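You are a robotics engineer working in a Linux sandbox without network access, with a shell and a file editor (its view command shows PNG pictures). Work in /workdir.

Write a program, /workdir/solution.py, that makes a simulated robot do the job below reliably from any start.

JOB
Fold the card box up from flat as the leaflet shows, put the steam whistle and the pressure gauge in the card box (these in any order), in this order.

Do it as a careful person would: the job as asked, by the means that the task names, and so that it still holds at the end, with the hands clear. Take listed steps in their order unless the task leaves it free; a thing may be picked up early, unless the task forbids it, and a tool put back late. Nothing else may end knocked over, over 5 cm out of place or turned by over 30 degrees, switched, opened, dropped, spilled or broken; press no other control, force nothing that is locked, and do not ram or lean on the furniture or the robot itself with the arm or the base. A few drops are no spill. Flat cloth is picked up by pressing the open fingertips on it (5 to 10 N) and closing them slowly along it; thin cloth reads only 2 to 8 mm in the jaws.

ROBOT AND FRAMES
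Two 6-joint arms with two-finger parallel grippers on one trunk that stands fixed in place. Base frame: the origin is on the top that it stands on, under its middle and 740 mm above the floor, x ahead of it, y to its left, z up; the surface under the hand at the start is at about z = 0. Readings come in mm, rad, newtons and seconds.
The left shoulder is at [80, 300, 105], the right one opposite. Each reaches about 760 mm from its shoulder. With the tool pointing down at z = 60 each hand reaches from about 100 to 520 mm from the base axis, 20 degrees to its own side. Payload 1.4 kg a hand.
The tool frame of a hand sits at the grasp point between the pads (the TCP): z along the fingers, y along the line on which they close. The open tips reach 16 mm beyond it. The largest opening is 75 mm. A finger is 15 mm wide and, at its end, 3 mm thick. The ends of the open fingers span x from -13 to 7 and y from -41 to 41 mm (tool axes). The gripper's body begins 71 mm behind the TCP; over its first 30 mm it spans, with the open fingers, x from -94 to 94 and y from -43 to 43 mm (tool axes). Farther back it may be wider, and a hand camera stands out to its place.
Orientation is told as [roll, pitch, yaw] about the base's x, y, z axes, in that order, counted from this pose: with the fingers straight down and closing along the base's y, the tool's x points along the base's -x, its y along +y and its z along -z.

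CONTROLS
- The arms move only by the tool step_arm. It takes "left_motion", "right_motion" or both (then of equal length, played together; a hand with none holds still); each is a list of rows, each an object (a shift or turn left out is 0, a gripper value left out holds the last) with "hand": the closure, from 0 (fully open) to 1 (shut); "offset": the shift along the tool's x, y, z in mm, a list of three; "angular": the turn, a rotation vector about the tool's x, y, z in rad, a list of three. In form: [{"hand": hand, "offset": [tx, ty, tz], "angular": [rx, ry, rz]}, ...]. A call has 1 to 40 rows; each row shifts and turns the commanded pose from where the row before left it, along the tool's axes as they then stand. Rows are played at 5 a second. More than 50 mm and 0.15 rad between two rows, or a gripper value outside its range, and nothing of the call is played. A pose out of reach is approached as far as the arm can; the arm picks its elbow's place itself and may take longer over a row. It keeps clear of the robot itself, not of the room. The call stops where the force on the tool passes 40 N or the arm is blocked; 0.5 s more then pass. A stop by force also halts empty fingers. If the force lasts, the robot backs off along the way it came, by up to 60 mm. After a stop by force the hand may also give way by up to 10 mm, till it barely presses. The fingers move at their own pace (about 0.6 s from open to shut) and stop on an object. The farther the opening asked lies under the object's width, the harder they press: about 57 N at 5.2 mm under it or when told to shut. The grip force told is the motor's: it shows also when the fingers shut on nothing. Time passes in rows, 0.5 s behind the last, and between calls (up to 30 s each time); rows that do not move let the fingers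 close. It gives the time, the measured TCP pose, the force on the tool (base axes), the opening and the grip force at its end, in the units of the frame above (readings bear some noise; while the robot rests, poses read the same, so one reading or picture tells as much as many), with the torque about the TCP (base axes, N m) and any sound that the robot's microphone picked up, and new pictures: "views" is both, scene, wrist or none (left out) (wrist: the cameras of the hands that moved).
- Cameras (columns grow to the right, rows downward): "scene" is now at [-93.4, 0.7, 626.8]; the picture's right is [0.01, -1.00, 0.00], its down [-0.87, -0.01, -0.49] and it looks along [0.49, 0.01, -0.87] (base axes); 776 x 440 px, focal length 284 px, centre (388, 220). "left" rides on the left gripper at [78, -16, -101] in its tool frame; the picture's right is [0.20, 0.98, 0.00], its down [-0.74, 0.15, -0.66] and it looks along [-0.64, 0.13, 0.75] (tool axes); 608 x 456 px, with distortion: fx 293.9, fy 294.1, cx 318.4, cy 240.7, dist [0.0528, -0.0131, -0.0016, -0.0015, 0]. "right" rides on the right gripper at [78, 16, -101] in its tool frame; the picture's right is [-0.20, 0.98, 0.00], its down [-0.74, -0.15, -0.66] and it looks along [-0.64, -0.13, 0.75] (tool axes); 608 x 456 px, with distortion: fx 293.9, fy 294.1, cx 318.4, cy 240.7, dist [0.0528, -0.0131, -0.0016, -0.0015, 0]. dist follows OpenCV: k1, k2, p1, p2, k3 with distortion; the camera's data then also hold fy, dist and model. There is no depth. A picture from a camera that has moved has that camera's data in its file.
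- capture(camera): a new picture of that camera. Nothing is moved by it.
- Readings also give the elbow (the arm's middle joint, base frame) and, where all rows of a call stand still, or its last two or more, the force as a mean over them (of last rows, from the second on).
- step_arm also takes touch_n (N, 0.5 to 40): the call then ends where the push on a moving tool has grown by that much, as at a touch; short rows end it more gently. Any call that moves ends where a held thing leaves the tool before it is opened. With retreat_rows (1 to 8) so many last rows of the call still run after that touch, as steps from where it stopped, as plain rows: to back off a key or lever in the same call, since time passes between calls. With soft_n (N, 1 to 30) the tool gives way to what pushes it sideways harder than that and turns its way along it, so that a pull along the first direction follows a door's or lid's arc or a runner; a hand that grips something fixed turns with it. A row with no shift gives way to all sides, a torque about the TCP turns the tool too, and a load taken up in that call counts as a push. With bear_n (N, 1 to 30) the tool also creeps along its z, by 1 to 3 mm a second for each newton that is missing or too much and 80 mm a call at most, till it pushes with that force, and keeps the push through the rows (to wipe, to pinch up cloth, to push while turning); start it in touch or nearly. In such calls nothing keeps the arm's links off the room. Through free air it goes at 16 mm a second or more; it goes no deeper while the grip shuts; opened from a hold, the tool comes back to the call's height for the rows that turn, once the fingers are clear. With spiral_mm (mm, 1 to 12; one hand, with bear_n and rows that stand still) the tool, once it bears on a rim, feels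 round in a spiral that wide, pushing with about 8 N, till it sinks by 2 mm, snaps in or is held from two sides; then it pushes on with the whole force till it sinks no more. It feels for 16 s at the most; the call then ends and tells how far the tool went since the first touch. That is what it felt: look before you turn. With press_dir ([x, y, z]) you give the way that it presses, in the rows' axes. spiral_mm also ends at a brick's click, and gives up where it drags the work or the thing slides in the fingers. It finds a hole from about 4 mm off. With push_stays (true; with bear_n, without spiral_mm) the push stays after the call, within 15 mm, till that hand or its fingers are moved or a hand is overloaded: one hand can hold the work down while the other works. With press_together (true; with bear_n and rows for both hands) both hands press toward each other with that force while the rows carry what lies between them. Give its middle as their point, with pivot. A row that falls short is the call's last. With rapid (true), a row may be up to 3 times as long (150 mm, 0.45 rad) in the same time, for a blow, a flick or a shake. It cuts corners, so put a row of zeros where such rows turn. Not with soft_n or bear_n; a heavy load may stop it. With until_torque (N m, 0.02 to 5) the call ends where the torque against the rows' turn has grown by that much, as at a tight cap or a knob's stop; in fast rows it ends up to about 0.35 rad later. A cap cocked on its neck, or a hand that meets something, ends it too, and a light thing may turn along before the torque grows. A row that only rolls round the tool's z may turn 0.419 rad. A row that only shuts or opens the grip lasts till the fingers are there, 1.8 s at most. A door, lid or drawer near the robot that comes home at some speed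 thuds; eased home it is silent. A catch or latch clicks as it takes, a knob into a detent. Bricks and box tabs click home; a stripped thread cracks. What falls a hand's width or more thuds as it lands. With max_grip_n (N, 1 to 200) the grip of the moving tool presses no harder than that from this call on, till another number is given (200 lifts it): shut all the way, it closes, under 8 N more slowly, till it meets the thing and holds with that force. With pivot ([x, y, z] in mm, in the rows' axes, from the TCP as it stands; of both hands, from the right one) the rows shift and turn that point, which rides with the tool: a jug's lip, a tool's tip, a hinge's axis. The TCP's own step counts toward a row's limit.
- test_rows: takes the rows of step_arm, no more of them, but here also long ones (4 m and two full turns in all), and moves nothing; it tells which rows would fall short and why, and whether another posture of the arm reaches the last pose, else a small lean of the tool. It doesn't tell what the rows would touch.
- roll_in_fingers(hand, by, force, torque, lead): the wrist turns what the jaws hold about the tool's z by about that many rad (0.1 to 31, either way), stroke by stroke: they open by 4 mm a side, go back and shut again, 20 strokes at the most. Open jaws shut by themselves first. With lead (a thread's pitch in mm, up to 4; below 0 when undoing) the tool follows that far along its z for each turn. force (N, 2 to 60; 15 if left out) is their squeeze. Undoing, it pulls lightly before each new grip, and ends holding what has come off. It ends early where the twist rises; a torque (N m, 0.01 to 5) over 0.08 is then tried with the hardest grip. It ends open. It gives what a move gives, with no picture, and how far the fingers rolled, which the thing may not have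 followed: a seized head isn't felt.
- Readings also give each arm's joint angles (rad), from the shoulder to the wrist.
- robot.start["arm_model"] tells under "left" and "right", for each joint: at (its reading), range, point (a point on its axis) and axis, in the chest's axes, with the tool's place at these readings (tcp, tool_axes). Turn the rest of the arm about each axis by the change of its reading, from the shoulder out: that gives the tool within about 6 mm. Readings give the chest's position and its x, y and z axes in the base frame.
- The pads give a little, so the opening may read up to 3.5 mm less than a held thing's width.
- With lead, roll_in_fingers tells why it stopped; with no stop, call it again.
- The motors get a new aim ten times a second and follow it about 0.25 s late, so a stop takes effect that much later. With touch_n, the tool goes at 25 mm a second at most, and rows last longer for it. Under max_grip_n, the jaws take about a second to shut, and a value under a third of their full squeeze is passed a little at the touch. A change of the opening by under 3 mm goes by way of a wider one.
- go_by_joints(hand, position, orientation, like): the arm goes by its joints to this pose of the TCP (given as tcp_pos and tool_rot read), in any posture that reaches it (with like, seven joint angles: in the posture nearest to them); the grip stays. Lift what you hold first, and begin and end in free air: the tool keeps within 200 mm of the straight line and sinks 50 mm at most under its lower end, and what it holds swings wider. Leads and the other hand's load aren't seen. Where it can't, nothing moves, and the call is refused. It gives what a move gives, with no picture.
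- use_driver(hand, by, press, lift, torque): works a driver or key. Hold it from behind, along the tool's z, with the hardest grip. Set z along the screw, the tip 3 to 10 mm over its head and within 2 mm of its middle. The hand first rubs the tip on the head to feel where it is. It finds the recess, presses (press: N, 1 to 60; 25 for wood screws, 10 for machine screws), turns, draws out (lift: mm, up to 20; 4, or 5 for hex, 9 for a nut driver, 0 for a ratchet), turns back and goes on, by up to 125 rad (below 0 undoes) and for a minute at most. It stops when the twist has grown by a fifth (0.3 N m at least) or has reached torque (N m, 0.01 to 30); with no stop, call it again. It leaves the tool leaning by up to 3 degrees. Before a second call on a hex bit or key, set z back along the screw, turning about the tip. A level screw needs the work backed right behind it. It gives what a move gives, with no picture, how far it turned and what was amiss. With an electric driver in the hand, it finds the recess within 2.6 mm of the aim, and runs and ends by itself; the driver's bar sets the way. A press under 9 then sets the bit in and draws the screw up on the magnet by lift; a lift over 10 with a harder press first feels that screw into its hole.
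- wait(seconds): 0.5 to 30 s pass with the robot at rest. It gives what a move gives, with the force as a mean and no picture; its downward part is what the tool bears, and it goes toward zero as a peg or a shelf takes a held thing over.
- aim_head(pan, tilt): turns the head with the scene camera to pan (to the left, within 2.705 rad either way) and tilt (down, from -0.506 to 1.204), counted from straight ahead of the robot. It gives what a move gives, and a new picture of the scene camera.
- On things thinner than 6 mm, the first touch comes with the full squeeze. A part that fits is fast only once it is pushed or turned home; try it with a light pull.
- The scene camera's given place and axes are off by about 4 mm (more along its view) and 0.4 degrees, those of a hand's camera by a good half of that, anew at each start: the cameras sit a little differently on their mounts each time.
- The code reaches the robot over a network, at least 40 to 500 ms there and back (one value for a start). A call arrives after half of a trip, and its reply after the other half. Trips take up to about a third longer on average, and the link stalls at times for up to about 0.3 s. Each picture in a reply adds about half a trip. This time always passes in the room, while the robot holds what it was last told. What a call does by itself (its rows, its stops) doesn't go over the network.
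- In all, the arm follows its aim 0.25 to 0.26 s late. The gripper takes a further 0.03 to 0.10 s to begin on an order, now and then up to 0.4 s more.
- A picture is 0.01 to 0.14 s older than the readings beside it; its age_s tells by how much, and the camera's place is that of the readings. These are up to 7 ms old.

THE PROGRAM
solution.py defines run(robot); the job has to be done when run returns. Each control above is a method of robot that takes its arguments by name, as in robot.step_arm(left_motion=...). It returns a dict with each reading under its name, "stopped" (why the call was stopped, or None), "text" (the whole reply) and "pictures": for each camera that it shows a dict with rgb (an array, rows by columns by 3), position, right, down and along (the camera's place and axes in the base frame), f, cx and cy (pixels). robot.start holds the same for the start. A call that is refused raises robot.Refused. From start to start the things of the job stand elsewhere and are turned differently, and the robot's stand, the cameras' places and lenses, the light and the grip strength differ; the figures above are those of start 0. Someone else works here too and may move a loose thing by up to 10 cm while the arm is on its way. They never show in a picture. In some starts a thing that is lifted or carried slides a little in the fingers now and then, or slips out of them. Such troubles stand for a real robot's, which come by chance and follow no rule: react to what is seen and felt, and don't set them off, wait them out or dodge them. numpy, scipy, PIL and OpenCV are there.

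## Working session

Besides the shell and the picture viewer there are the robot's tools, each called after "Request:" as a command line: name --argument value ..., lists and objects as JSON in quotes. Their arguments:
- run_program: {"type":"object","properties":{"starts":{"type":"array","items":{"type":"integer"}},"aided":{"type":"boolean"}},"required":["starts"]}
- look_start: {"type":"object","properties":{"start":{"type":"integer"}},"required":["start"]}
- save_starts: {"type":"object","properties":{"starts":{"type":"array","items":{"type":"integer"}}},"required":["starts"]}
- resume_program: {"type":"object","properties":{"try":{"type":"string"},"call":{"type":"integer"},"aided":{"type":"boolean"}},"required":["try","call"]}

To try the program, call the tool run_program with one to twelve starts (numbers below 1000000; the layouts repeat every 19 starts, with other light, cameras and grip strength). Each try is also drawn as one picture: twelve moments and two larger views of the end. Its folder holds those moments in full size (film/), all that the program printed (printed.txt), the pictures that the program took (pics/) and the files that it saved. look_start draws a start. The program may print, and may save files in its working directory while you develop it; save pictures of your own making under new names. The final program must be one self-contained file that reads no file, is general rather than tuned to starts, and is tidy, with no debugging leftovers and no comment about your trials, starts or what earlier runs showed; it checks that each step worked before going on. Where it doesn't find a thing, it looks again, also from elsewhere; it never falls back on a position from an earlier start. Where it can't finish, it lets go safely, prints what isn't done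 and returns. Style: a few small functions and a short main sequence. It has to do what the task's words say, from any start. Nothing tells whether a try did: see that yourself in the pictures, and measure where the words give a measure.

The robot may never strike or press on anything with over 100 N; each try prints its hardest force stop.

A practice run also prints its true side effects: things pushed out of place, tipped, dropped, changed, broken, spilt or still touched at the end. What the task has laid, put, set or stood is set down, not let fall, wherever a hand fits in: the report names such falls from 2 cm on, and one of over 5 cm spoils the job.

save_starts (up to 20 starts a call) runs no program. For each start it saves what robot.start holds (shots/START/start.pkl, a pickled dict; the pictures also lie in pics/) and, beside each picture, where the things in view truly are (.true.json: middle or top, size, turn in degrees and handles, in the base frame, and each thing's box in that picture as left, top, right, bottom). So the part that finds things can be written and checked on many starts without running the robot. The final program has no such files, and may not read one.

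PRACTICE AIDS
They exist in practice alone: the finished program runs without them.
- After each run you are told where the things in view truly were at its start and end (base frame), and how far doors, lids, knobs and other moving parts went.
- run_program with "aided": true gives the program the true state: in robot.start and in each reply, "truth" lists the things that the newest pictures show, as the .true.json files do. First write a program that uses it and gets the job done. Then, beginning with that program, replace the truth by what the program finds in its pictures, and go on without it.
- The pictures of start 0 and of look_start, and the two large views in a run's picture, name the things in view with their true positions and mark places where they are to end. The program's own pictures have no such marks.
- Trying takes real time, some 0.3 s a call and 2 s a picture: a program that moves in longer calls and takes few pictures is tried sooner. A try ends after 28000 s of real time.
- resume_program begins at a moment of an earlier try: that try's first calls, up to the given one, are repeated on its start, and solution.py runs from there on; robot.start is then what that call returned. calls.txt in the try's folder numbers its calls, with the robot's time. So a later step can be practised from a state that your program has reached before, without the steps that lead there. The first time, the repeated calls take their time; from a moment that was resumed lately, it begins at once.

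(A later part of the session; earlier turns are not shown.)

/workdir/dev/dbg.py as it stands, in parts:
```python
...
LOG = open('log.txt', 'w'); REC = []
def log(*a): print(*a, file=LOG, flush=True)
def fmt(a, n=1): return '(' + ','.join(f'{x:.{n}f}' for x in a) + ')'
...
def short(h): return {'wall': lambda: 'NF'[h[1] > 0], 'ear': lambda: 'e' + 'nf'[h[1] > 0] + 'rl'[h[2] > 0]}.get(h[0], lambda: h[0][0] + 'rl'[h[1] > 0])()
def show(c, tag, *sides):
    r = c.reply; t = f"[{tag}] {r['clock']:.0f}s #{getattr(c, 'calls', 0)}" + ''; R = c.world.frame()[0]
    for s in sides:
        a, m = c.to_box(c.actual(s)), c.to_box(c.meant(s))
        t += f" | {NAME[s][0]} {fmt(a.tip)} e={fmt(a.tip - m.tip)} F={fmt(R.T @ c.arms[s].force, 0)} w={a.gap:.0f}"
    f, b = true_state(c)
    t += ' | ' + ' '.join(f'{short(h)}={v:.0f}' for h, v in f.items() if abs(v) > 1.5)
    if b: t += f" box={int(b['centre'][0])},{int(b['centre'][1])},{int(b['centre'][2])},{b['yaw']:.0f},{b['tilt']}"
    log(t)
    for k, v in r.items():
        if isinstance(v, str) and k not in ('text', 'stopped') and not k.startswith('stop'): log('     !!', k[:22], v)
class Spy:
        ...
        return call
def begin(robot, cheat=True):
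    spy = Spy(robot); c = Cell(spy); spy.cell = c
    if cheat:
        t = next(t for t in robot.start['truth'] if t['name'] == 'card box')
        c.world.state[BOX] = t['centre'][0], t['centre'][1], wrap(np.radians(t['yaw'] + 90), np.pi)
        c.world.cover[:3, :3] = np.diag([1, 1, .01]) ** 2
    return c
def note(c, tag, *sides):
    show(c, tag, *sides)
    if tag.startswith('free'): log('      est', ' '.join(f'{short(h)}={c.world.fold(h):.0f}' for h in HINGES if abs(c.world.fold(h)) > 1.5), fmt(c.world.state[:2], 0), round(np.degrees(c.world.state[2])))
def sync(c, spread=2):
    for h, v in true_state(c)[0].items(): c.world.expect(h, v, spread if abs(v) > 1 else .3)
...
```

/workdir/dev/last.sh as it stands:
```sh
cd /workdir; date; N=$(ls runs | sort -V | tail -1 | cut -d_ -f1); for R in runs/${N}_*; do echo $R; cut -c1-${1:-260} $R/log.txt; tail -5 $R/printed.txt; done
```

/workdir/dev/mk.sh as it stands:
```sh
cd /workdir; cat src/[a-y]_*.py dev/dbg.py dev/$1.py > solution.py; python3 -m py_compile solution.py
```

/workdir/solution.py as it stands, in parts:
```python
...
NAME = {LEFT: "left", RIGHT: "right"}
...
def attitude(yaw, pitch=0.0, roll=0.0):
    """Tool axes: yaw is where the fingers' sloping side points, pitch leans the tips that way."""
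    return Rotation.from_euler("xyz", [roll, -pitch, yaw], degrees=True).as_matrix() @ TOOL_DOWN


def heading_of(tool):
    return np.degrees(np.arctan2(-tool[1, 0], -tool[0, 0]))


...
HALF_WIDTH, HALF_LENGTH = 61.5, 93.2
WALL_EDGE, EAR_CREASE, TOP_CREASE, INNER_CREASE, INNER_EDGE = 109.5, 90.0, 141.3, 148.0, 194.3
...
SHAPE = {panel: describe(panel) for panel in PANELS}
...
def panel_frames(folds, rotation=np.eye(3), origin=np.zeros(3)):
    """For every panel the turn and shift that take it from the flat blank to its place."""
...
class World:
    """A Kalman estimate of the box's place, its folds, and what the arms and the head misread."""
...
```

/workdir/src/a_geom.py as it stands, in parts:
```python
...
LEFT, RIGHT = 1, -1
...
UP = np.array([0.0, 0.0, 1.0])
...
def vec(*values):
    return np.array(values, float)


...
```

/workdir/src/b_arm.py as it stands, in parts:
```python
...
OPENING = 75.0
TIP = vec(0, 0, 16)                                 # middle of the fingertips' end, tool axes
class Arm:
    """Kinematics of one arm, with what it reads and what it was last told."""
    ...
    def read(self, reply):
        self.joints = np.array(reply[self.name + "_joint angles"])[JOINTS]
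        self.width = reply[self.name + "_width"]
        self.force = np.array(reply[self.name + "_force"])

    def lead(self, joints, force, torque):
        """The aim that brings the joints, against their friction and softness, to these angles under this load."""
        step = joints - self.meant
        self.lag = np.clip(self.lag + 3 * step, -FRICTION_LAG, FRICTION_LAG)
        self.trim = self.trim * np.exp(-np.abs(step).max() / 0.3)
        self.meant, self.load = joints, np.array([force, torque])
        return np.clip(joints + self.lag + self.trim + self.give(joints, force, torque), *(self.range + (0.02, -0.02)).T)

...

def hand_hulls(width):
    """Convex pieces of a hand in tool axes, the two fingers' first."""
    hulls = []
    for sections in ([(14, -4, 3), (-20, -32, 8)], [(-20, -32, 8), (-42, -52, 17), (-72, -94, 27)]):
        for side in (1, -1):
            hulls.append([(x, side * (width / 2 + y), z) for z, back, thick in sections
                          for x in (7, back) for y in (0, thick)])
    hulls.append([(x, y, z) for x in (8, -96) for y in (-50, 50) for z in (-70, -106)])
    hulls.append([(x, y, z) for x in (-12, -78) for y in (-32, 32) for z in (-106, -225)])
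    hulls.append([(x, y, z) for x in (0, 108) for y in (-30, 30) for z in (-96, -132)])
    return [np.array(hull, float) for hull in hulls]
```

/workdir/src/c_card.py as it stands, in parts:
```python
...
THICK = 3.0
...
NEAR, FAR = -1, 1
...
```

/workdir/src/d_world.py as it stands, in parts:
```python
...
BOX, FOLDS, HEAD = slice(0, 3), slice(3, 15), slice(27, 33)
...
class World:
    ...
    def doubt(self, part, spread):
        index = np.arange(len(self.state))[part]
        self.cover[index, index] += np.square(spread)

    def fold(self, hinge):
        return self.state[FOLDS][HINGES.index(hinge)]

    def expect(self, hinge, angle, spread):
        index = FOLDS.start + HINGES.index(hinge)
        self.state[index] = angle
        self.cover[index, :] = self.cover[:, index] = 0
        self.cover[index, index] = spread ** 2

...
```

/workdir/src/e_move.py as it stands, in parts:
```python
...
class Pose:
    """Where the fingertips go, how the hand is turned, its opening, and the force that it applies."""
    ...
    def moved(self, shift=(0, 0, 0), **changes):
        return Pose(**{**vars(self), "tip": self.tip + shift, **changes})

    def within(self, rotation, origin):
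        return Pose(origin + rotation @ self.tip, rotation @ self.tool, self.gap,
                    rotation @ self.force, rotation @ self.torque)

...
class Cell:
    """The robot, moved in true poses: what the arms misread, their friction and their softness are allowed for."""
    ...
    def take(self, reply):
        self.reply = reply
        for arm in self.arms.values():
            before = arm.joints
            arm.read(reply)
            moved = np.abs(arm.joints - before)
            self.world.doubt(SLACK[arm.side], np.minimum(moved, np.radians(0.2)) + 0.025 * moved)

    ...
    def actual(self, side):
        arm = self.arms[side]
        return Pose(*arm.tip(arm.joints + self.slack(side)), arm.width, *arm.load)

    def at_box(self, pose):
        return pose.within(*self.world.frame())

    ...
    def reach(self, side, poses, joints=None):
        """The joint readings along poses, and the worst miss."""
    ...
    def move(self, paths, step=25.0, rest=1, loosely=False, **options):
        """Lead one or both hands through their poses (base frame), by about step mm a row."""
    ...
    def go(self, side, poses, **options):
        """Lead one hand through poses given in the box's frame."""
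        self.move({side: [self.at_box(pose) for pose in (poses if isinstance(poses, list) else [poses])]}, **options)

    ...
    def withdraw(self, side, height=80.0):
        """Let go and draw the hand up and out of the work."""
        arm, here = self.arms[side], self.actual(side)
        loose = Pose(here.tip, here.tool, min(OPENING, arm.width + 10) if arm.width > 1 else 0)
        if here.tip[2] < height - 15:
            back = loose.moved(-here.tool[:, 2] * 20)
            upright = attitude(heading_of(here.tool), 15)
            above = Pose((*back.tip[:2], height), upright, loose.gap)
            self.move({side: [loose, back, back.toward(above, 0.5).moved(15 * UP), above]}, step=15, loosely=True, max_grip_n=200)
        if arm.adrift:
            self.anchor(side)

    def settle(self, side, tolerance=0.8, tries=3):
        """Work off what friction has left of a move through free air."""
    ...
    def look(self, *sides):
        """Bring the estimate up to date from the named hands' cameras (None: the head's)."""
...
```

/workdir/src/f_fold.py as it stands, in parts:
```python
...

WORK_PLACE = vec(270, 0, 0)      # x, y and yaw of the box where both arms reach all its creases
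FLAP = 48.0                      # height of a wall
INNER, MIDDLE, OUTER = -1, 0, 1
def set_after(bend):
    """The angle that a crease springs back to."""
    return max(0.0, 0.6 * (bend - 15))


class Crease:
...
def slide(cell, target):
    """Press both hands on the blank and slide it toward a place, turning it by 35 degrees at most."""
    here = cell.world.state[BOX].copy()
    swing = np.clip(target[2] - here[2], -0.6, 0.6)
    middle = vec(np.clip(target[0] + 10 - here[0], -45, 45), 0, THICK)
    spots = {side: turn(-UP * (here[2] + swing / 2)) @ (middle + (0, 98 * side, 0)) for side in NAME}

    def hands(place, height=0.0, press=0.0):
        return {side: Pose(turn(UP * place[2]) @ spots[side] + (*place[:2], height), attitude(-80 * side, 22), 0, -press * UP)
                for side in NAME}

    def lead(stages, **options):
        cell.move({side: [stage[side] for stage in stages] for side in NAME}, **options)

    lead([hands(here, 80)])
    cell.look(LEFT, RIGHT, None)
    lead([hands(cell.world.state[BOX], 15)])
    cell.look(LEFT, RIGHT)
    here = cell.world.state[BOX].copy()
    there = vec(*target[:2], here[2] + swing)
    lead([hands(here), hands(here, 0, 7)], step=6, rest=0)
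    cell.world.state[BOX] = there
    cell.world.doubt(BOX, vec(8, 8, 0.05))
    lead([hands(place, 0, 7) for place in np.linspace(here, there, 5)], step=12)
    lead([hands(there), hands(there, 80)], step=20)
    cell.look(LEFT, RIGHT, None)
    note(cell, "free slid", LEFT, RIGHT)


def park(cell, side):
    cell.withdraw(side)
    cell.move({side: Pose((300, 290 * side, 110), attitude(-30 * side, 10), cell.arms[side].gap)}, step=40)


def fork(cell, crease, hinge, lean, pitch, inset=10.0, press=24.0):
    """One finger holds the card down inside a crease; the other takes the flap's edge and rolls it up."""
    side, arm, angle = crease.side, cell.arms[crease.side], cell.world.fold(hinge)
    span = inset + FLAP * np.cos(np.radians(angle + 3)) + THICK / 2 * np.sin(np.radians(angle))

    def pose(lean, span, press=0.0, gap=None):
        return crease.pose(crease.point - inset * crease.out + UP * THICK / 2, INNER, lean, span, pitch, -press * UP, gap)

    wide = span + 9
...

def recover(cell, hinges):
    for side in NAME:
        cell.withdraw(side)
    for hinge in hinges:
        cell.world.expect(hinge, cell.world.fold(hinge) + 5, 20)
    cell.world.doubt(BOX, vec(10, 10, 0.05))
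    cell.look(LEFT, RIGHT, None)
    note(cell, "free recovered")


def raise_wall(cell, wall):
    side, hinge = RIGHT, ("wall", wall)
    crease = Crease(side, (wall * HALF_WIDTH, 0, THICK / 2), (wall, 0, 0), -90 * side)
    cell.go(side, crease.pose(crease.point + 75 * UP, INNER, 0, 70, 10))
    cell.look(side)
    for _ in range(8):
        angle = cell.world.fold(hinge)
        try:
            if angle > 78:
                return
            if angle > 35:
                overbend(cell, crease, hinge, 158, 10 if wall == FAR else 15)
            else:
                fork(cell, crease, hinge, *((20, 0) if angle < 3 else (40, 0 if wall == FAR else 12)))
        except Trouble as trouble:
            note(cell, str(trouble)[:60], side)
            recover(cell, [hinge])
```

View /workdir/start0/pics/000_scene.png

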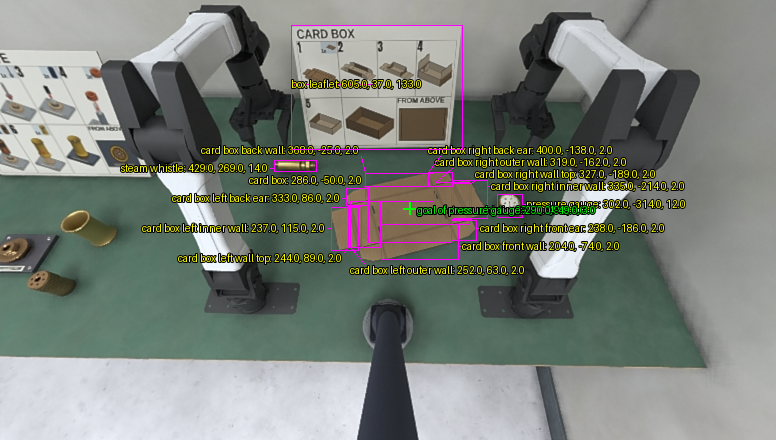

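```bash
cd /workdir; ls start0 start0/pics runs/019_start0 pics shots/0 shots/0/pics; cat runs/019_start0/log.txt | cut -c1-220; cat shots/0/pics/*scene*.true.json | head -c 5000
```

```text
pics:

runs/019_start0:
calls.txt
film
film.png
log.txt
pics
printed.txt
rec.pkl
solution.py

shots/0:
pics
start.pkl

shots/0/pics:
000_left.json
000_left.png
000_left.true.json
000_right.json
000_right.png
000_right.true.json
000_scene.json
000_scene.png
000_scene.true.json

start0:
pics

start0/pics:
000_left.json
000_left.png
000_right.json
000_right.png
000_scene.json
000_scene.png
[free slid] 13s #13 | l (12.2,109.7,81.5) e=(-1.8,-0.9,-1.4) F=(-0,1,-1) w=0 | r (-36.9,-78.5,84.7) e=(1.4,-3.4,-0.2) F=(1,-0,-1) w=0 |  box=277,-13,2,-83,0
      est  (278,-13) 7
[gripped] 25s #21 | r (80.6,1.7,0.5) e=(0.2,1.7,-1.0) F=(0,0,23) w=57 |  box=278,-13,2,-83,0
[rolled 20] 27s #22 | r (68.3,-2.8,5.7) e=(-8.5,-2.8,-6.5) F=(-1,-1,18) w=39 |  box=279,-12,2,-83,0
[free] 31s #25 | r (83.9,-0.6,49.3) e=(-0.5,-1.2,1.0) F=(-2,-1,0) w=70 |  box=276,-12,2,-83,0
      est  (279,-11) 7
[gripped] 41s #33 | r (80.3,1.4,0.1) e=(-0.2,1.4,-1.4) F=(-0,-1,22) w=56 |  box=277,-12,2,-83,0
[rolled 20] 43s #34 | r (74.5,-4.3,7.3) e=(-1.8,-4.3,-4.7) F=(1,-1,21) w=54 | F=26 box=277,-12,2,-83,0
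[free] 47s #37 | r (82.9,-0.1,49.4) e=(-0.1,-1.3,1.0) F=(-3,-1,0) w=71 | F=7 box=277,-11,2,-83,0
      est F=7 (280,-10) 7
[gripped] 56s #45 | r (80.7,2.2,-0.2) e=(0.5,2.2,-1.7) F=(-1,-1,22) w=54 | F=7 box=278,-11,2,-83,0
[rolled 40] 59s #46 | r (71.5,-6.5,12.7) e=(2.0,-6.5,-5.5) F=(3,-2,13) w=44 | F=48 box=275,-11,2,-83,0
[free] 63s #49 | r (91.5,-0.9,50.0) e=(0.4,-0.2,1.1) F=(-4,-3,-0) w=70 | F=22 box=272,-11,2,-83,0
      est F=21 (274,-10) 8
[stopped in row 14 (right hand): the force on the tool passed] 73s #57 | r (75.9,-2.7,2.4) e=(0.0,0.0,0.0) F=(1,0,-1) w=47 | F=23 box=267,-13,2,-84,0
[free recovered] 76s #62 | F=23 box=267,-13,2,-84,0
      est F=23 (270,-12) 6
[gripped] 84s #68 | r (78.0,3.2,0.1) e=(-0.4,3.2,-1.4) F=(-0,-1,24) w=51 | F=23 box=268,-12,2,-84,0
[rolled 40] 88s #69 | r (71.4,-2.8,12.9) e=(2.7,-2.8,-4.6) F=(4,-2,12) w=41 | F=66 box=266,-12,2,-84,0
[free] 91s #72 | r (90.8,-3.4,49.8) e=(-0.9,-0.9,0.6) F=(-2,-1,-1) w=69 | F=30 box=262,-12,2,-83,0
      est F=29 (265,-11) 7
[stopped in row 14 (right hand): the force on the tool passed] 98s #77 | r (74.7,-3.0,4.1) e=(0.0,0.0,0.0) F=(1,-0,1) w=45 | F=30 box=257,-14,2,-84,0
[free recovered] 102s #82 | F=30 box=257,-14,2,-84,0
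      est F=30 (260,-13) 6
[gripped] 108s #87 | r (77.2,0.5,0.8) e=(0.3,0.5,-0.8) F=(-1,-1,23) w=50 | F=30 box=258,-14,2,-84,0
[rolled 40] 112s #88 | r (69.5,-5.0,12.5) e=(1.3,-5.0,-4.5) F=(4,-2,10) w=37 | F=76 box=254,-14,2,-84,0
[free] 115s #91 | r (92.7,-1.8,49.0) e=(-0.5,-1.8,0.9) F=(-3,-2,-2) w=70 | F=37 box=248,-13,2,-84,0
      est F=37 (251,-12) 7
[astride] 122s #95 | r (76.3,-0.6,5.3) e=(15.6,-0.6,2.3) F=(3,-1,12) w=36 | F=43 box=248,-13,2,-83,0
[pinched] 125s #96 | r (59.6,-3.3,35.6) e=(-1.9,-3.3,0.1) F=(0,2,-0) w=11 | N=2 F=66 box=237,-16,10,-82,6
[stopped in row 3 (right hand): the held thing left the tool;] 126s #97 | r (54.2,-3.7,39.2) e=(0.0,0.0,0.0) F=(-2,-1,-0) w=4 | N=4 F=80 box=240,-16,11,-83,7
[free recovered] 129s #102 | N=2 F=44 box=233,-22,37,-82,20
      est F=42 (251,-12) 7
[stopped in row 12 (right hand): the force on the tool passed] 141s #112 | r (-83.1,-3.3,1.7) e=(0.0,0.0,0.0) F=(0,-1,-0) w=60 | F=40 box=232,-23,2,-83,0
[free recovered] 144s #117 | F=40 box=232,-23,2,-83,0
      est F=40 (235,-21) 8
[gripped] 154s #125 | r (-83.4,0.8,-0.0) e=(-3.0,0.8,-1.5) F=(-3,-1,22) w=58 | F=40 box=230,-23,2,-83,0
[rolled 20] 156s #126 | r (-80.9,3.1,13.3) e=(-3.7,3.1,0.9) F=(-3,-2,21) w=56 | N=29 F=40 box=230,-23,2,-83,0
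[free] 160s #129 | r (-83.2,2.1,47.3) e=(0.2,1.8,-0.8) F=(0,1,1) w=72 | N=9 F=40 box=229,-23,2,-83,0
      est N=9 F=40 (232,-21) 8
[gripped] 170s #137 | r (-83.3,-4.2,-0.5) e=(-3.2,-4.2,-2.0) F=(-2,-2,24) w=55 | N=9 F=40 box=227,-23,2,-83,0
[rolled 40] 173s #138 | r (-75.6,0.8,23.3) e=(-5.4,0.8,4.7) F=(-4,1,13) w=46 | N=56 F=40 box=229,-23,2,-83,0
[free] 176s #141 | r (-89.9,0.9,46.1) e=(0.3,0.1,-0.6) F=(1,1,0) w=70 | N=26 F=40 box=232,-22,2,-82,0
      est N=24 F=40 (236,-21) 8
[gripped] 187s #149 | r (-80.1,-1.1,-0.7) e=(-2.0,-1.1,-2.3) F=(-1,-1,23) w=52 | N=26 F=40 box=230,-23,2,-83,0
[rolled 40] 190s #150 | r (-72.6,2.4,18.7) e=(-3.6,2.4,1.0) F=(-1,1,16) w=39 | N=73 F=40 box=234,-22,2,-82,0
[free] 194s #153 | r (-93.1,1.4,47.4) e=(0.0,0.2,-0.6) F=(0,0,1) w=69 | N=36 F=40 box=237,-22,2,-82,0
      est N=34 F=40 (241,-21) 8
[gripped] 202s #160 | r (-80.1,-2.6,0.2) e=(-4.1,-2.6,-1.5) F=(-1,-1,24) w=52 | N=36 F=40 box=235,-23,2,-82,0
[rolled 40] 206s #161 | r (-61.2,1.1,10.8) e=(7.6,1.1,-6.7) F=(-3,1,10) w=13 | N=118 F=40 box=235,-22,2,-82,0
[free] 209s #164 | r (-90.7,1.9,48.2) e=(0.3,0.7,-0.8) F=(2,1,0) w=70 | N=60 F=40 box=240,-23,2,-82,0
      est N=57 F=41 (243,-22) 8
[astride] 216s #168 | r (-63.1,-1.3,4.1) e=(-2.5,-1.3,1.1) F=(-2,-3,15) w=16 | N=82 F=40 box=239,-23,2,-82,0
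[pinched] 219s #169 | r (-61.5,1.3,34.5) e=(0.0,1.4,-1.0) F=(0,0,0) w=4 | N=73 F=40 box=242,-22,16,-83,14
[laid] 221s #170 | r (-44.3,-1.6,34.2) e=(-2.8,-1.6,5.2) F=(-3,-1,2) w=4 | N=110 F=40 box=260,-23,14,-84,11
[handed] 224s #171 | r (-12.8,-0.9,17.6) e=(6.1,-0.9,-6.8) F=(1,0,0) w=32 | N=60 F=40 box=302,-17,2,-83,0
[pressed] 226s #172 | r (-8.5,-4.2,6.8) e=(4.2,-4.2,-8.2) F=(-0,-0,3) w=32 | N=60 F=40 box=306,-16,2,-83,0
[free] 229s #175 | r (-46.1,-1.2,70.2) e=(1.0,-1.2,-0.9) F=(0,-1,-2) w=60 | N=59 F=40 box=305,-16,2,-83,0
      est N=86 F=41 (243,-22) 8
{"time_s": 0.0, "things": [{"name": "card box", "centre": [286.0, -50.0, 2.0], "size": [186.0, 123.0, 3.0], "yaw": -73.0, "tilt": 0, "foot_top_z": [0.0, 3.0], "box": [368, 186, 451, 242]}, {"name": "steam whistle", "centre": [429.0, 269.0, 14.0], "size": [32.0, 116.0, 28.0], "yaw": 179.0, "tilt": 0, "foot_top_z": [0.0, 28.0], "box": [274, 160, 316, 171]}, {"name": "card box inside", "top": [290.0, -49.0, 3.0], "size": [142.0, 96.0], "yaw": -73.0}, {"name": "pressure gauge", "centre": [302.0, -314.0, 12.0], "size": [51.0, 70.0, 23.0], "yaw": -52.0, "tilt": 0, "foot_top_z": [0.0, 23.0], "box": [497, 194, 522, 217]}, {"name": "card box right inner wall", "centre": [335.0, -214.0, 2.0], "handles": [[339.0, -229.0, 2.0]], "moves": "turns", "axis": [-0.96, -0.29, 0.0], "pivot": [328.0, -192.0, 2.0], "now": 0.0, "shut_open": [90.0, 0.0], "box": [453, 180, 487, 218]}, {"name": "card box right wall top", "centre": [327.0, -189.0, 2.0], "moves": "turns", "axis": [-0.96, -0.29, 0.0], "pivot": [326.0, -185.0, 2.0], "now": 0.0, "shut_open": [90.0, 0.0], "box": [451, 183, 471, 219]}, {"name": "card box right outer wall", "centre": [319.0, -162.0, 2.0], "moves": "turns", "axis": [-0.96, -0.29, 0.0], "pivot": [312.0, -139.0, 2.0], "now":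 0.0, "shut_open": [90.0, 0.0], "box": [435, 182, 469, 224]}, {"name": "card box right back ear", "centre": [400.0, -138.0, 2.0], "handles": [[402.0, -160.0, 2.0]], "moves": "turns", "axis": [-0.96, -0.29, 0.0], "pivot": [394.0, -111.0, 2.0], "now": 0.0, "shut_open": [90.0, 0.0], "box": [428, 172, 452, 186]}, {"name": "card box right front ear", "centre": [238.0, -186.0, 2.0], "handles": [[249.0, -206.0, 2.0]], "moves": "turns", "axis": [-0.96, -0.29, 0.0], "pivot": [229.0, -160.0, 2.0], "now": 0.0, "shut_open": [90.0, 0.0], "box": [451, 220, 476, 240]}, {"name": "card box left back ear", "centre": [333.0, 86.0, 2.0], "handles": [[323.0, 107.0, 2.0]], "moves": "turns", "axis": [0.96, 0.29, 0.0], "pivot": [343.0, 61.0, 2.0], "now": 0.0, "shut_open": [90.0, 0.0], "box": [346, 188, 369, 205]}, {"name": "card box left inner wall", "centre": [237.0, 115.0, 2.0], "handles": [[232.0, 130.0, 2.0]], "moves": "turns", "axis": [0.96, 0.29, 0.0], "pivot": [243.0, 92.0, 2.0], "now": 0.0, "shut_open": [90.0, 0.0], "box": [331, 207, 358, 250]}, {"name": "card box left wall top", "centre": [244.0, 89.0, 2.0], "moves": "turns", "axis": [0.96, 0.29, 0.0], "pivot": [245.0, 86.0, 2.0], "now": 0.0, "shut_open": [90.0, 0.0], "box": [348, 206, 361, 247]}, {"name": "card box back wall", "centre": [368.0, -25.0, 2.0], "moves": "turns", "axis": [0.29, -0.96, 0.0], "pivot": [345.0, -32.0, 2.0], "now": 0.0, "shut_open": [90.0, 0.0], "box": [365, 173, 433, 201]}, {"name": "card box left outer wall", "centre": [252.0, 63.0, 2.0], "moves": "turns", "axis": [0.96, 0.29, 0.0], "pivot": [259.0, 40.0, 2.0], "now": 0.0, "shut_open": [90.0, 0.0], "box": [350, 201, 380, 247]}, {"name": "card box front wall", "centre": [204.0, -74.0, 2.0], "moves": "turns", "axis": [-0.29, 0.96, 0.0], "pivot": [227.0, -67.0,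 2.0], "now": 0.0, "shut_open": [90.0, 0.0], "box": [381, 224, 458, 259]}, {"name": "box leaflet", "centre": [605.0, 37.0, 133.0], "size": [420.0, 193.0, 265.0], "yaw": -88.0, "tilt": 0, "foot_top_z": [0.0, 265.0], "box": [291, 25, 462, 149]}]}
```

```bash
cd /workdir; cat runs/019_start0/printed.txt | tail; head -5 runs/019_start0/calls.txt | cut -c1-200; tail -2 runs/019_start0/calls.txt | cut -c1-200
python3 - <<'E'
import re
s=open('src/f_fold.py').read()
a=s.index('def fork('); b=s.index('def recover(')
new='''def fork(cell, crease, hinge, lean, pitch, press, inset=10.0):
    """One finger holds the card down inside a crease; the other takes the flap's edge and rolls it up."""
    side, arm, angle = crease.side, cell.arms[crease.side], cell.world.fold(hinge)
    span = inset + FLAP * np.cos(np.radians(angle + 3)) + THICK / 2 * np.sin(np.radians(angle))

    def pose(lean, span, press=0.0, gap=None, inset=inset):
        return crease.pose(crease.point - inset * crease.out + UP * THICK / 2, INNER, lean, span,
                           pitch * np.clip(lean / 40, 0, 1), -press * UP, gap)

    wide = span + 9
    cell.go(side, [pose(-3, wide).moved((14 + angle * 0.6) * UP), pose(-3, wide).moved(14 * UP)])
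    cell.look(side)
    cell.go(side, pose(-3, wide).moved(4 * UP), step=5)
    cell.settle(side)
    if angle < 15:
        cell.look(side)
    flat = pose(-3, wide, press / 2).moved(torque=(0, 0, 0))
    cell.go(side, [pose(-3, wide), flat, pose(-3, wide, press), pose(-3, span, press, 0)], step=4, rest=4, max_grip_n=6)
    note(cell, "gripped", side)
    for part in np.linspace(-3, lean, 1 + int(np.ceil(lean / 11)))[1:]:
        slid = np.clip((span - arm.width - 15) / 3, 0, 6)
        cell.go(side, pose(part, arm.width - 2, np.interp(part, (15, 40), (press, 12)), 0, inset - slid), step=10, rest=0, max_grip_n=11)
    note(cell, f"rolled {lean}", side)
    if angle > 25:
        for part in (lean, lean + 6, lean + 12):
            cell.go(side, pose(part, max(arm.width - 4, 3), 10, 0, 4 if arm.width < 25 else inset), step=6, rest=1, max_grip_n=22)
            note(cell, f"pinch {part}", side)
            if arm.width > 25:
                break
        else:
            cell.take(cell.robot.wait(seconds=15))
        lean = part
    held, reached = arm.width, 90 + lean - np.degrees(np.arcsin(np.clip((arm.width - 4) / span, 0, 1)))
    if held < 25:
        cell.go(side, [pose(part, held, 8, 0, 4) for part in (lean - 15, lean - 30, 0)]
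                + [pose(0, 30, 0, None, 8), pose(0, 40, 0, None, 12).moved(65 * UP)], step=15, max_grip_n=10)
    else:
        reached = angle + 1.2 * (lean + 3)
        cell.go(side, [pose(lean, span, 10) for span in np.arange(held + 4, held + 18, 4)]
                + [pose(lean, held + 16), pose(lean / 2, 70).moved(20 * UP), pose(0, 70).moved(45 * UP)], step=15)
    cell.world.expect(hinge, max(angle, set_after(reached)), 8)
    cell.world.doubt(BOX, vec(6, 6, 0.03))
    cell.look(side, None)
    note(cell, "free", side)


'''
s=s[:a]+new+s[b:]
a=s.index('            if angle > 78'); b=s.index('        except Trouble')
s=s[:a]+'''            if angle > 68:
                return
            fork(cell, crease, hinge, 20 if angle < 3 else 40, 0 if wall == FAR else 20, 24 if angle < 15 else 16)
'''+s[b:]
open('src/f_fold.py','w').write(s)
E
cat > dev/e13.py <<'E'
def main(robot):
    c = begin(robot)
    slide(c, WORK_PLACE); slide(c, WORK_PLACE); park(c, LEFT)
    raise_wall(c, NEAR); raise_wall(c, FAR); park(c, RIGHT); c.look(None); note(c, 'free end')
E
sh dev/mk.sh e13
```

```text
1 3.6 s step_arm
2 3.7 s capture
3 3.8 s capture
4 3.9 s capture
5 6.1 s step_arm
175 229.0 s capture
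176 229.3 s capture
```

Request:
run_program --starts '[0]' --aided true

```text
start 0: the program ran to its end; ended at 147 s after 143 calls; force stops 1, the hardest at 40 N; side effects: none; picture: runs/020_start0/film.png
truly, at the start (base frame, mm): card box middle [286.0, -50.0, 2.0], turned -73.0 degrees; steam whistle middle [429.0, 269.0, 14.0], turned 179.0 degrees; card box inside top [290.0, -49.0, 3.0], turned -73.0 degrees; pressure gauge middle [302.0, -314.0, 12.0], turned -52.0 degrees; card box right inner wall middle [335.0, -214.0, 2.0], turned to 0.0 degrees (shut 90.0, open 0.0); card box right wall top middle [327.0, -189.0, 2.0], turned to 0.0 degrees (shut 90.0, open 0.0); card box right outer wall middle [319.0, -162.0, 2.0], turned to 0.0 degrees (shut 90.0, open 0.0); card box right back ear middle [400.0, -138.0, 2.0], turned to 0.0 degrees (shut 90.0, open 0.0); card box right front ear middle [238.0, -186.0, 2.0], turned to 0.0 degrees (shut 90.0, open 0.0); card box left back ear middle [333.0, 86.0, 2.0], turned to 0.0 degrees (shut 90.0, open 0.0); card box left inner wall middle [237.0, 115.0, 2.0], turned to 0.0 degrees (shut 90.0, open 0.0); card box left wall top middle [244.0, 89.0, 2.0], turned to 0.0 degrees (shut 90.0, open 0.0); card box back wall middle [368.0, -25.0, 2.0], turned to 0.0 degrees (shut 90.0, open 0.0); card box left outer wall middle [252.0, 63.0, 2.0], turned to 0.0 degrees (shut 90.0, open 0.0); card box front wall middle [204.0, -74.0, 2.0], turned to 0.0 degrees (shut 90.0, open 0.0); box leaflet middle [605.0, 37.0, 133.0], turned -88.0 degrees
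truly, at the end (base frame, mm): card box middle [335.0, -28.0, 2.0], turned -95.0 degrees; steam whistle middle [429.0, 269.0, 14.0], turned 179.0 degrees; card box inside top [339.0, -29.0, 3.0], turned -95.0 degrees; pressure gauge middle [302.0, -314.0, 12.0], turned -52.0 degrees; card box right inner wall middle [319.0, -199.0, 2.0], turned to 0.0 degrees (shut 90.0, open 0.0); card box right wall top middle [322.0, -172.0, 2.0], turned to 0.0 degrees (shut 90.0, open 0.0); card box left inner wall middle [352.0, 143.0, 2.0], turned to -0.0 degrees (shut 90.0, open 0.0); card box right front ear middle [257.0, -138.0, 23.0], turned to -0.1 degrees (shut 90.0, open 0.0); card box right outer wall middle [324.0, -145.0, 2.0], turned to 0.0 degrees (shut 90.0, open 0.0); card box left wall top middle [349.0, 116.0, 2.0], turned to 0.0 degrees (shut 90.0, open 0.0); card box left front ear middle [279.0, 95.0, 23.0], turned to 0.0 degrees (shut 90.0, open 0.0); card box right back ear middle [408.0, -152.0, 2.0], turned to 0.2 degrees (shut 90.0, open 0.0); card box left outer wall middle [347.0, 89.0, 2.0], turned to 0.0 degrees (shut 90.0, open 0.0); card box left back ear middle [430.0, 80.0, 2.0], turned to 0.5 degrees (shut 90.0, open 0.0); card box front wall middle [268.0, -22.0, 25.0], turned to 74.1 degrees (shut 90.0, open 0.0); card box back wall middle [421.0, -36.0, 2.0], turned to 0.8 degrees (shut 90.0, open 0.0)
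truly, parts that move: card box right inner wall turns from 90 (shut) to 0 (open) degrees: 0 at the start, 0 to 0.1 on the way, 0 at the end; card box right wall top turns from 90 (shut) to 0 (open) degrees: 0 at the start, 0 to 0.2 on the way, 0 at the end; card box right outer wall turns from 90 (shut) to 0 (open) degrees: 0 at the start, -0.1 to 0.9 on the way, 0 at the end; card box right back ear turns from 90 (shut) to 0 (open) degrees: 0 at the start, 0 to 0.2 on the way, 0.2 at the end; card box right front ear turns from 90 (shut) to 0 (open) degrees: 0 at the start, -0.1 to 0.2 on the way, -0.1 at the end; card box left back ear turns from 90 (shut) to 0 (open) degrees: 0 at the start, 0 to 0.5 on the way, 0.5 at the end; card box left inner wall turns from 90 (shut) to 0 (open) degrees: 0 at the start, 0 to 0.1 on the way, -0 at the end; card box left wall top turns from 90 (shut) to 0 (open) degrees: 0 at the start, 0 to 0.1 on the way, 0 at the end
```

```bash
sh /workdir/dev/last.sh 170
```

```text
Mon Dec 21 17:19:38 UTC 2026
runs/020_start0
[free slid] 13s #13 | l (12.2,107.7,82.7) e=(-1.8,-1.1,-0.6) F=(-0,0,-1) w=0 | r (-35.7,-79.8,83.2) e=(1.9,-4.1,-1.0) F=(1,-0,-1) w=0 |  box=277,-12,2,-83,0
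      est  (278,-13) 7
[free slid] 23s #26 | l (9.2,104.3,83.2) e=(-1.4,-1.1,0.2) F=(-0,0,-1) w=0 | r (-18.9,-87.2,83.0) e=(1.8,-2.3,-0.6) F=(-0,-0,-2) w=0 |  box=276,-10,2,-84,0
      est  (277,-10) 6
[stopped in row 11 (right hand): the force on the tool passed] 37s #37 | r (-83.8,-3.2,1.8) e=(0.0,0.0,0.0) F=(-0,0,-0) w=60 |  box=274,-10,2,-84,0
[free recovered] 41s #42 |  box=274,-10,2,-84,0
      est  (277,-10) 6
[gripped] 51s #50 | r (-83.9,1.7,0.4) e=(-3.5,1.7,-1.0) F=(0,-1,24) w=60 |  box=273,-10,2,-84,0
[rolled 20] 54s #52 | r (-79.4,2.5,13.1) e=(-1.7,2.5,0.5) F=(-4,-1,22) w=55 | N=27 box=273,-10,2,-84,0
[free] 58s #55 | r (-84.7,1.0,47.2) e=(-0.1,0.3,-1.0) F=(-0,-1,-0) w=74 | N=7 box=273,-11,2,-84,0
      est N=7 (275,-10) 6
[gripped] 66s #61 | r (-82.7,0.6,0.4) e=(-2.5,0.6,-1.1) F=(-1,-2,23) w=58 | N=7 box=271,-11,2,-84,0
[rolled 40] 72s #65 | r (-74.7,4.4,23.2) e=(-3.9,4.4,4.0) F=(-4,2,10) w=48 | N=58 box=272,-11,2,-84,0
[free] 76s #68 | r (-90.1,2.4,45.3) e=(-0.6,0.2,-2.2) F=(-0,0,-0) w=70 | N=25 box=276,-11,2,-83,0
      est N=23 (279,-10) 7
[gripped] 85s #75 | r (-81.3,1.3,-0.1) e=(-3.0,1.3,-1.7) F=(-1,-1,16) w=52 | N=25 box=275,-11,2,-83,0
[rolled 40] 91s #79 | r (-70.9,7.7,17.8) e=(-5.5,7.7,4.0) F=(-4,2,13) w=34 | N=83 box=278,-10,2,-83,0
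[free] 95s #82 | r (-91.7,1.4,46.7) e=(-0.9,-0.4,-2.2) F=(2,1,0) w=70 | N=40 box=280,-11,2,-83,0
      est N=38 (282,-11) 7
[gripped] 106s #89 | r (-74.4,2.6,1.0) e=(0.7,2.6,-0.8) F=(-1,-1,15) w=38 | N=51 box=278,-11,2,-83,0
[rolled 40] 110s #93 | r (-54.7,5.2,6.8) e=(3.0,5.2,3.7) F=(-3,5,14) w=3 | N=124 box=286,-15,2,-87,0
[pinch 40] 112s #94 | r (-54.9,5.3,7.4) e=(3.8,5.3,3.4) F=(1,4,14) w=3 | N=124 box=286,-15,2,-87,0
[a pose is out of the right arm's reach] 112s #94 | r (-54.9,5.3,7.4) e=(3.8,5.3,3.4) F=(1,4,14) w=3 | N=124 box=286,-15,2,-87,0
[free recovered] 114s #98 | N=67 box=311,-23,2,-92,0
      est N=66 (313,-22) -2
[gripped] 124s #105 | r (-60.4,0.8,2.9) e=(5.5,0.8,0.6) F=(-1,-1,15) w=13 | N=84 box=309,-22,2,-92,0
[rolled 40] 130s #109 | r (-57.4,4.1,10.2) e=(-1.9,4.1,6.9) F=(-3,1,15) w=3 | N=127 box=312,-22,2,-92,0
[pinch 40] 131s #110 | r (-58.1,3.8,10.2) e=(0.5,3.9,6.3) F=(1,1,13) w=2 | N=128 box=312,-22,2,-92,0
[pinch 46] 132s #111 | r (-56.2,4.1,10.5) e=(2.4,4.1,6.5) F=(-3,1,13) w=2 | N=132 box=312,-22,2,-92,0
[a pose is out of the right arm's reach] 132s #111 | r (-56.2,4.1,10.5) e=(2.4,4.1,6.5) F=(-3,1,13) w=2 | N=132 box=312,-22,2,-92,0
[free recovered] 135s #115 | N=74 box=335,-28,2,-95,0
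      est N=75 (338,-27) -5
[a pose is out of the right arm's reach] 138s #117 | r (97.8,-5.2,77.6) e=(2.8,-0.2,6.5) F=(-0,-1,-0) w=70 | N=74 box=335,-28,2,-95,0
[free recovered] 138s #120 | N=74 box=335,-28,2,-95,0
      est N=75 (339,-27) -5
[a pose is out of the right arm's reach] 138s #120 | r (97.6,-5.4,77.5) e=(2.8,-0.2,6.5) F=(-0,-1,-0) w=70 | N=74 box=335,-28,2,-95,0
[free recovered] 138s #123 | N=74 box=335,-28,2,-95,0
      est N=75 (339,-27) -5
[a pose is out of the right arm's reach] 138s #123 | r (97.4,-5.5,77.5) e=(2.8,-0.2,6.5) F=(-0,-1,-0) w=70 | N=74 box=335,-28,2,-95,0
[free recovered] 138s #126 | N=74 box=335,-28,2,-95,0
      est N=75 (339,-27) -5
[a pose is out of the right arm's reach] 138s #126 | r (97.4,-5.6,77.4) e=(2.8,-0.2,6.5) F=(-0,-1,-0) w=70 | N=74 box=335,-28,2,-95,0
[free recovered] 138s #129 | N=74 box=335,-28,2,-95,0
      est N=75 (339,-27) -5
[a pose is out of the right arm's reach] 138s #129 | r (97.3,-5.7,77.3) e=(2.8,-0.2,6.5) F=(-0,-1,-0) w=70 | N=74 box=335,-28,2,-95,0
[free recovered] 138s #132 | N=74 box=335,-28,2,-95,0
      est N=75 (339,-27) -5
[a pose is out of the right arm's reach] 138s #132 | r (97.3,-5.8,77.2) e=(2.8,-0.2,6.5) F=(-0,-1,-0) w=70 | N=74 box=335,-28,2,-95,0
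[free recovered] 138s #135 | N=74 box=335,-28,2,-95,0
      est N=75 (339,-27) -5
[a pose is out of the right arm's reach] 138s #135 | r (97.2,-5.8,77.2) e=(2.8,-0.2,6.5) F=(-0,-1,-0) w=70 | N=74 box=335,-28,2,-95,0
[free recovered] 138s #138 | N=74 box=335,-28,2,-95,0
      est N=75 (339,-27) -5
[a pose is out of the right arm's reach] 138s #138 | r (97.2,-5.9,77.1) e=(2.8,-0.2,6.5) F=(-0,-1,-0) w=70 | N=74 box=335,-28,2,-95,0
[free recovered] 138s #141 | N=74 box=335,-28,2,-95,0
      est N=75 (339,-27) -5
[free end] 146s #143 | N=74 box=335,-28,2,-95,0
      est N=75 (339,-27) -5
```

```bash
cd /workdir
python3 - <<'E'
s=open('src/f_fold.py').read()
s=s.replace("WORK_PLACE = vec(270, 0, 0) ","WORK_PLACE = vec(260, 0, 0) ")
s=s.replace('''    lead([hands(place, 0, 7) for place in np.linspace(here, there, 5)], step=12)
    lead([hands(there), hands(there, 80)], step=20)
''','''    lead([hands(place, 0, 7) for place in np.linspace(here, there, 5)], step=12)
    ahead = hands(there, 0, 7)
    for _ in range(4):
        short = {side: (hands(there)[side].tip - cell.actual(side).tip) * (1, 1, 0) for side in NAME}
        if max(np.linalg.norm(rest) for rest in short.values()) < 2.5:
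            break
        ahead = {side: ahead[side].moved(short[side]) for side in NAME}
        lead([ahead], step=8)
    lead([hands(there, 0, 5), hands(there), hands(there, 80)], step=20)
''')
a=s.index('    if angle > 25:\n        for part'); b=s.index('    held, reached =')
s=s[:a]+'''    if angle > 25:
        for part in (lean, lean + 6, lean + 12):
            pinched = pose(part, max(arm.width - 4, 3), 10, 0, 4 if arm.width < 25 else inset)
            if cell.reach(side, [cell.at_box(pinched)])[1] > 4:
                break
            cell.go(side, pinched, step=6, rest=1, max_grip_n=22)
            lean = part
            note(cell, f"pinch {part}", side)
            if arm.width > 25:
                break
        if arm.width < 25:
            cell.take(cell.robot.wait(seconds=15))
'''+s[b:]
s=s.replace("0 if wall == FAR else 20, 24","0 if wall == FAR else 25, 24")
s+='''

def hold_down(cell, side, along=35.0, press=16.0):
    """Press the floor on the table with one hand, leaning away from the other."""
    spot = Pose((-10, side * along, THICK), attitude(0, 10, -20 * side))
    cell.go(side, spot.moved(vec(0, 20 * side, 80)))
    cell.look(side)
    cell.go(side, [spot.moved(10 * UP), spot, spot.moved(force=-press * UP)], step=12)


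def against(frame, panel, point, tool, way, gap=0.0):
    """The pose in which fingers that come along a way just touch a panel's outer face near a point of it."""
    rotation, origin = frame
    tip = rotation @ point + origin
    rim = (finger_rims(gap) - TIP) @ tool.T
    for _ in range(3):
        local = (tip + rim - origin) @ rotation
        local = local[within(SHAPE[panel][3], local, 1)]
        if len(local):
            tip = tip - way * local[:, 2].max() / (way @ rotation[:, 2])
    return Pose(tip, tool, gap)


def fold_ear(cell, hinge, bend=140.0):
    """Sweep an ear inward with the shut fingers, past the angle that it is to keep."""
    _, wall, side = hinge
    tool, start = attitude(0, 15, -12 * side), cell.world.fold(hinge)

    def behind(angle, back=0.0):
        frame = panel_frames({("wall", wall): cell.world.fold(("wall", wall)), hinge: angle})[hinge]
        way = frame[0][:, 2] * (1, 1, 0) / np.linalg.norm(frame[0][:2, 2])
        point = vec(wall * (HALF_WIDTH + 18 - 6 * np.sin(np.radians(angle))), side * (EAR_CREASE + 35), 0)
        return against(frame, hinge, point, tool, way).moved(-back * way)

    cell.go(side, behind(start, 12).moved(55 * UP))
    cell.look(side)
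    cell.go(side, behind(start, 12), step=15)
    for angle in np.linspace(start, bend, 5)[1:]:
        cell.go(side, [behind(angle - 12), behind(angle)], step=8)
        note(cell, f"ear {angle:.0f}", side, -side)
    cell.go(side, [behind(angle) for angle in np.arange(bend, set_after(bend), -15)] + [behind(set_after(bend), 6)], step=12)
    cell.go(side, behind(set_after(bend), 6).moved(55 * UP))
    cell.world.expect(hinge, set_after(bend), 12)
    cell.world.doubt(BOX, vec(2, 2, 0.03))
    cell.look(side)
    note(cell, "free ear", side)


def fold_ears(cell, side):
    hold_down(cell, -side)
    for wall in (NEAR, FAR):
        fold_ear(cell, ("ear", wall, side))
    park(cell, side)
    park(cell, -side)
'''
open('src/f_fold.py','w').write(s)
s=open('src/b_arm.py').read()
s=s.replace('''def hand_hulls(width):''','''def finger_rims(width):
    """Points along the long edges of both fingers, in tool axes."""
    sections = np.array([(-72, -94, 27), (-42, -52, 17), (-20, -32, 8), (14, -4, 3)])
    return np.array([(x, side * (width / 2 + y), z) for z in np.arange(14, -72, -2) for side in (1, -1)
                     for x in (7, np.interp(z, *sections.T[:2])) for y in (0, np.interp(z, *sections.T[::2]))])


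def hand_hulls(width):''')
open('src/b_arm.py','w').write(s)
s=open('src/e_move.py').read()
a=s.index('        loose = Pose(here.tip'); b=s.index('        if arm.adrift:')
s=s[:a]+'''        if here.tip[2] < height - 15:
            upright = Pose(here.tip + UP, attitude(heading_of(here.tool), 10), arm.width + 3 * (arm.width > 1))
            loose = upright.moved(gap=min(OPENING, arm.width + 20 * (arm.width > 1)))
            self.move({side: [upright, loose, loose.moved((height - here.tip[2]) * UP)]}, step=15, loosely=True, max_grip_n=200)
'''+s[b:]
open('src/e_move.py','w').write(s)
s=open('dev/dbg.py').read()
s=s.replace("def begin(robot, cheat=True):\n    spy = Spy(robot); c = Cell(spy); spy.cell = c\n",'''def begin(robot, cheat=True):
    spy = Spy(robot)
    if 'SAVED' in globals():
        import base64, zlib
        S = pickle.loads(zlib.decompress(base64.b64decode(SAVED))); c = Cell.__new__(Cell); c.robot = spy; spy.cell = c; c.reply = robot.start
        c.arms = {k: Arm.__new__(Arm) for k in NAME}
        for k in NAME: vars(c.arms[k]).update(S['arms'][k]); c.arms[k].read(robot.start)
        c.world = World(c.arms); vars(c.world).update(S['world']); vars(c).update(S['cell'])
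        return c
    c = Cell(spy); spy.cell = c
''')
s=s.replace("def sync(",'''def mark(c, tag):
    log('MARK', tag, c.calls)
    pickle.dump(dict(arms={k: vars(a) for k, a in c.arms.items()}, world={k: v for k, v in vars(c.world).items() if k != 'arms'}, cell={k: v for k, v in vars(c).items() if k not in ('arms', 'world', 'robot', 'reply')}), open(f'mark_{c.calls}.pkl', 'wb'))
def sync(''')
s=s.replace("    show(c, tag, *sides)\n    if tag.startswith('free'): log('      est',","    show(c, tag, *sides, end='' if tag.startswith('free') else '\\n')\n    if tag.startswith('free'): log(' EST',")
s=s.replace("def show(c, tag, *sides):","def show(c, tag, *sides, end='\\n'):").replace("    log(t)\n","    log(t, end=end)\n").replace("def log(*a): print(*a, file=LOG, flush=True)","def log(*a, **k): print(*a, file=LOG, flush=True, **k)")
s=s.replace("{fmt(a.tip)} e={fmt(a.tip - m.tip)}","{fmt(a.tip, 0)} e{fmt(a.tip - m.tip, 0)}").replace("F={fmt(R.T","F{fmt(R.T")
open('dev/dbg.py','w').write(s)
E
cat > dev/mk.sh <<'E'
# usage: mk.sh eN [run call]
cd /workdir; cat src/[a-y]_*.py dev/dbg.py dev/$1.py > solution.py
if [ -n "$2" ]; then python3 -c "
import base64,zlib,glob
print('SAVED =', base64.b64encode(zlib.compress(open(glob.glob('runs/$2*/mark_$3.pkl')[0],'rb').read())))" >> solution.py; fi
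python3 -m py_compile solution.py
E
cat > dev/e13.py <<'E'
def main(robot):
    c = begin(robot)
    slide(c, WORK_PLACE); park(c, LEFT)
    raise_wall(c, NEAR); raise_wall(c, FAR); park(c, RIGHT); c.look(None); note(c, 'free end'); mark(c, 'walls')
    fold_ears(c, RIGHT); mark(c, 'ears r'); fold_ears(c, LEFT); c.look(None); mark(c, 'ears')
E
sh dev/mk.sh e13
```

```text
(no output)
```

Request:
run_program --starts '[0]' --aided true

```text
start 0: the program ran to its end; ended at 377 s after 268 calls; force stops 6, the hardest at 40 N; side effects: none; picture: runs/021_start0/film.png
truly, at the start (base frame, mm): card box middle [286.0, -50.0, 2.0], turned -73.0 degrees; steam whistle middle [429.0, 269.0, 14.0], turned 179.0 degrees; card box inside top [290.0, -49.0, 3.0], turned -73.0 degrees; pressure gauge middle [302.0, -314.0, 12.0], turned -52.0 degrees; card box right inner wall middle [335.0, -214.0, 2.0], turned to 0.0 degrees (shut 90.0, open 0.0); card box right wall top middle [327.0, -189.0, 2.0], turned to 0.0 degrees (shut 90.0, open 0.0); card box right outer wall middle [319.0, -162.0, 2.0], turned to 0.0 degrees (shut 90.0, open 0.0); card box right back ear middle [400.0, -138.0, 2.0], turned to 0.0 degrees (shut 90.0, open 0.0); card box right front ear middle [238.0, -186.0, 2.0], turned to 0.0 degrees (shut 90.0, open 0.0); card box left back ear middle [333.0, 86.0, 2.0], turned to 0.0 degrees (shut 90.0, open 0.0); card box left inner wall middle [237.0, 115.0, 2.0], turned to 0.0 degrees (shut 90.0, open 0.0); card box left wall top middle [244.0, 89.0, 2.0], turned to 0.0 degrees (shut 90.0, open 0.0); card box back wall middle [368.0, -25.0, 2.0], turned to 0.0 degrees (shut 90.0, open 0.0); card box left outer wall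 middle [252.0, 63.0, 2.0], turned to 0.0 degrees (shut 90.0, open 0.0); card box front wall middle [204.0, -74.0, 2.0], turned to 0.0 degrees (shut 90.0, open 0.0); box leaflet middle [605.0, 37.0, 133.0], turned -88.0 degrees
truly, at the end (base frame, mm): card box middle [229.0, -2.0, 2.0], turned -85.0 degrees; steam whistle middle [429.0, 269.0, 14.0], turned 179.0 degrees; card box inside top [233.0, -2.0, 3.0], turned -85.0 degrees; pressure gauge middle [302.0, -314.0, 12.0], turned -52.0 degrees; card box right inner wall middle [243.0, -174.0, 2.0], turned to 0.0 degrees (shut 90.0, open 0.0); card box left inner wall middle [214.0, 169.0, 2.0], turned to 0.0 degrees (shut 90.0, open 0.0); card box right wall top middle [241.0, -147.0, 2.0], turned to 1.3 degrees (shut 90.0, open 0.0); card box left wall top middle [217.0, 142.0, 2.0], turned to 0.0 degrees (shut 90.0, open 0.0); card box left back ear middle [261.0, 99.0, 28.0], turned to 72.4 degrees (shut 90.0, open 0.0); card box right outer wall middle [239.0, -120.0, 2.0], turned to 0.0 degrees (shut 90.0, open 0.0); card box left outer wall middle [219.0, 115.0, 2.0], turned to 0.4 degrees (shut 90.0, open 0.0); card box right back ear middle [277.0, -96.0, 29.0], turned to 74.3 degrees (shut 90.0, open 0.0); card box right front ear middle [177.0, -124.0, 25.0], turned to 12.1 degrees (shut 90.0, open 0.0); card box left front ear middle [177.0, 93.0, 30.0], turned to 69.4 degrees (shut 90.0, open 0.0); card box back wall middle [294.0, 3.0, 25.0], turned to 79.9 degrees (shut 90.0, open 0.0); card box front wall middle [161.0, -8.0, 25.0], turned to 74.2 degrees (shut 90.0, open 0.0)
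truly, parts that move: card box right inner wall turns from 90 (shut) to 0 (open) degrees: 0 at the start, 0 to 0 on the way, 0 at the end; card box right wall top turns from 90 (shut) to 0 (open) degrees: 0 at the start, 0 to 2.8 on the way, 1.3 at the end; card box right outer wall turns from 90 (shut) to 0 (open) degrees: 0 at the start, -1.7 to 0.9 on the way, 0 at the end; card box right back ear turns from 90 (shut) to 0 (open) degrees: 0 at the start, -0.8 to 144.2 on the way, 74.3 at the end; card box right front ear turns from 90 (shut) to 0 (open) degrees: 0 at the start, -1.2 to 23.1 on the way, 12.1 at the end; card box left back ear turns from 90 (shut) to 0 (open) degrees: 0 at the start, -0.8 to 139 on the way, 72.4 at the end; card box left inner wall turns from 90 (shut) to 0 (open) degrees: 0 at the start, 0 to 0.1 on the way, 0 at the end; card box left wall top turns from 90 (shut) to 0 (open) degrees: 0 at the start, 0 to 0.2 on the way, 0 at the end
```

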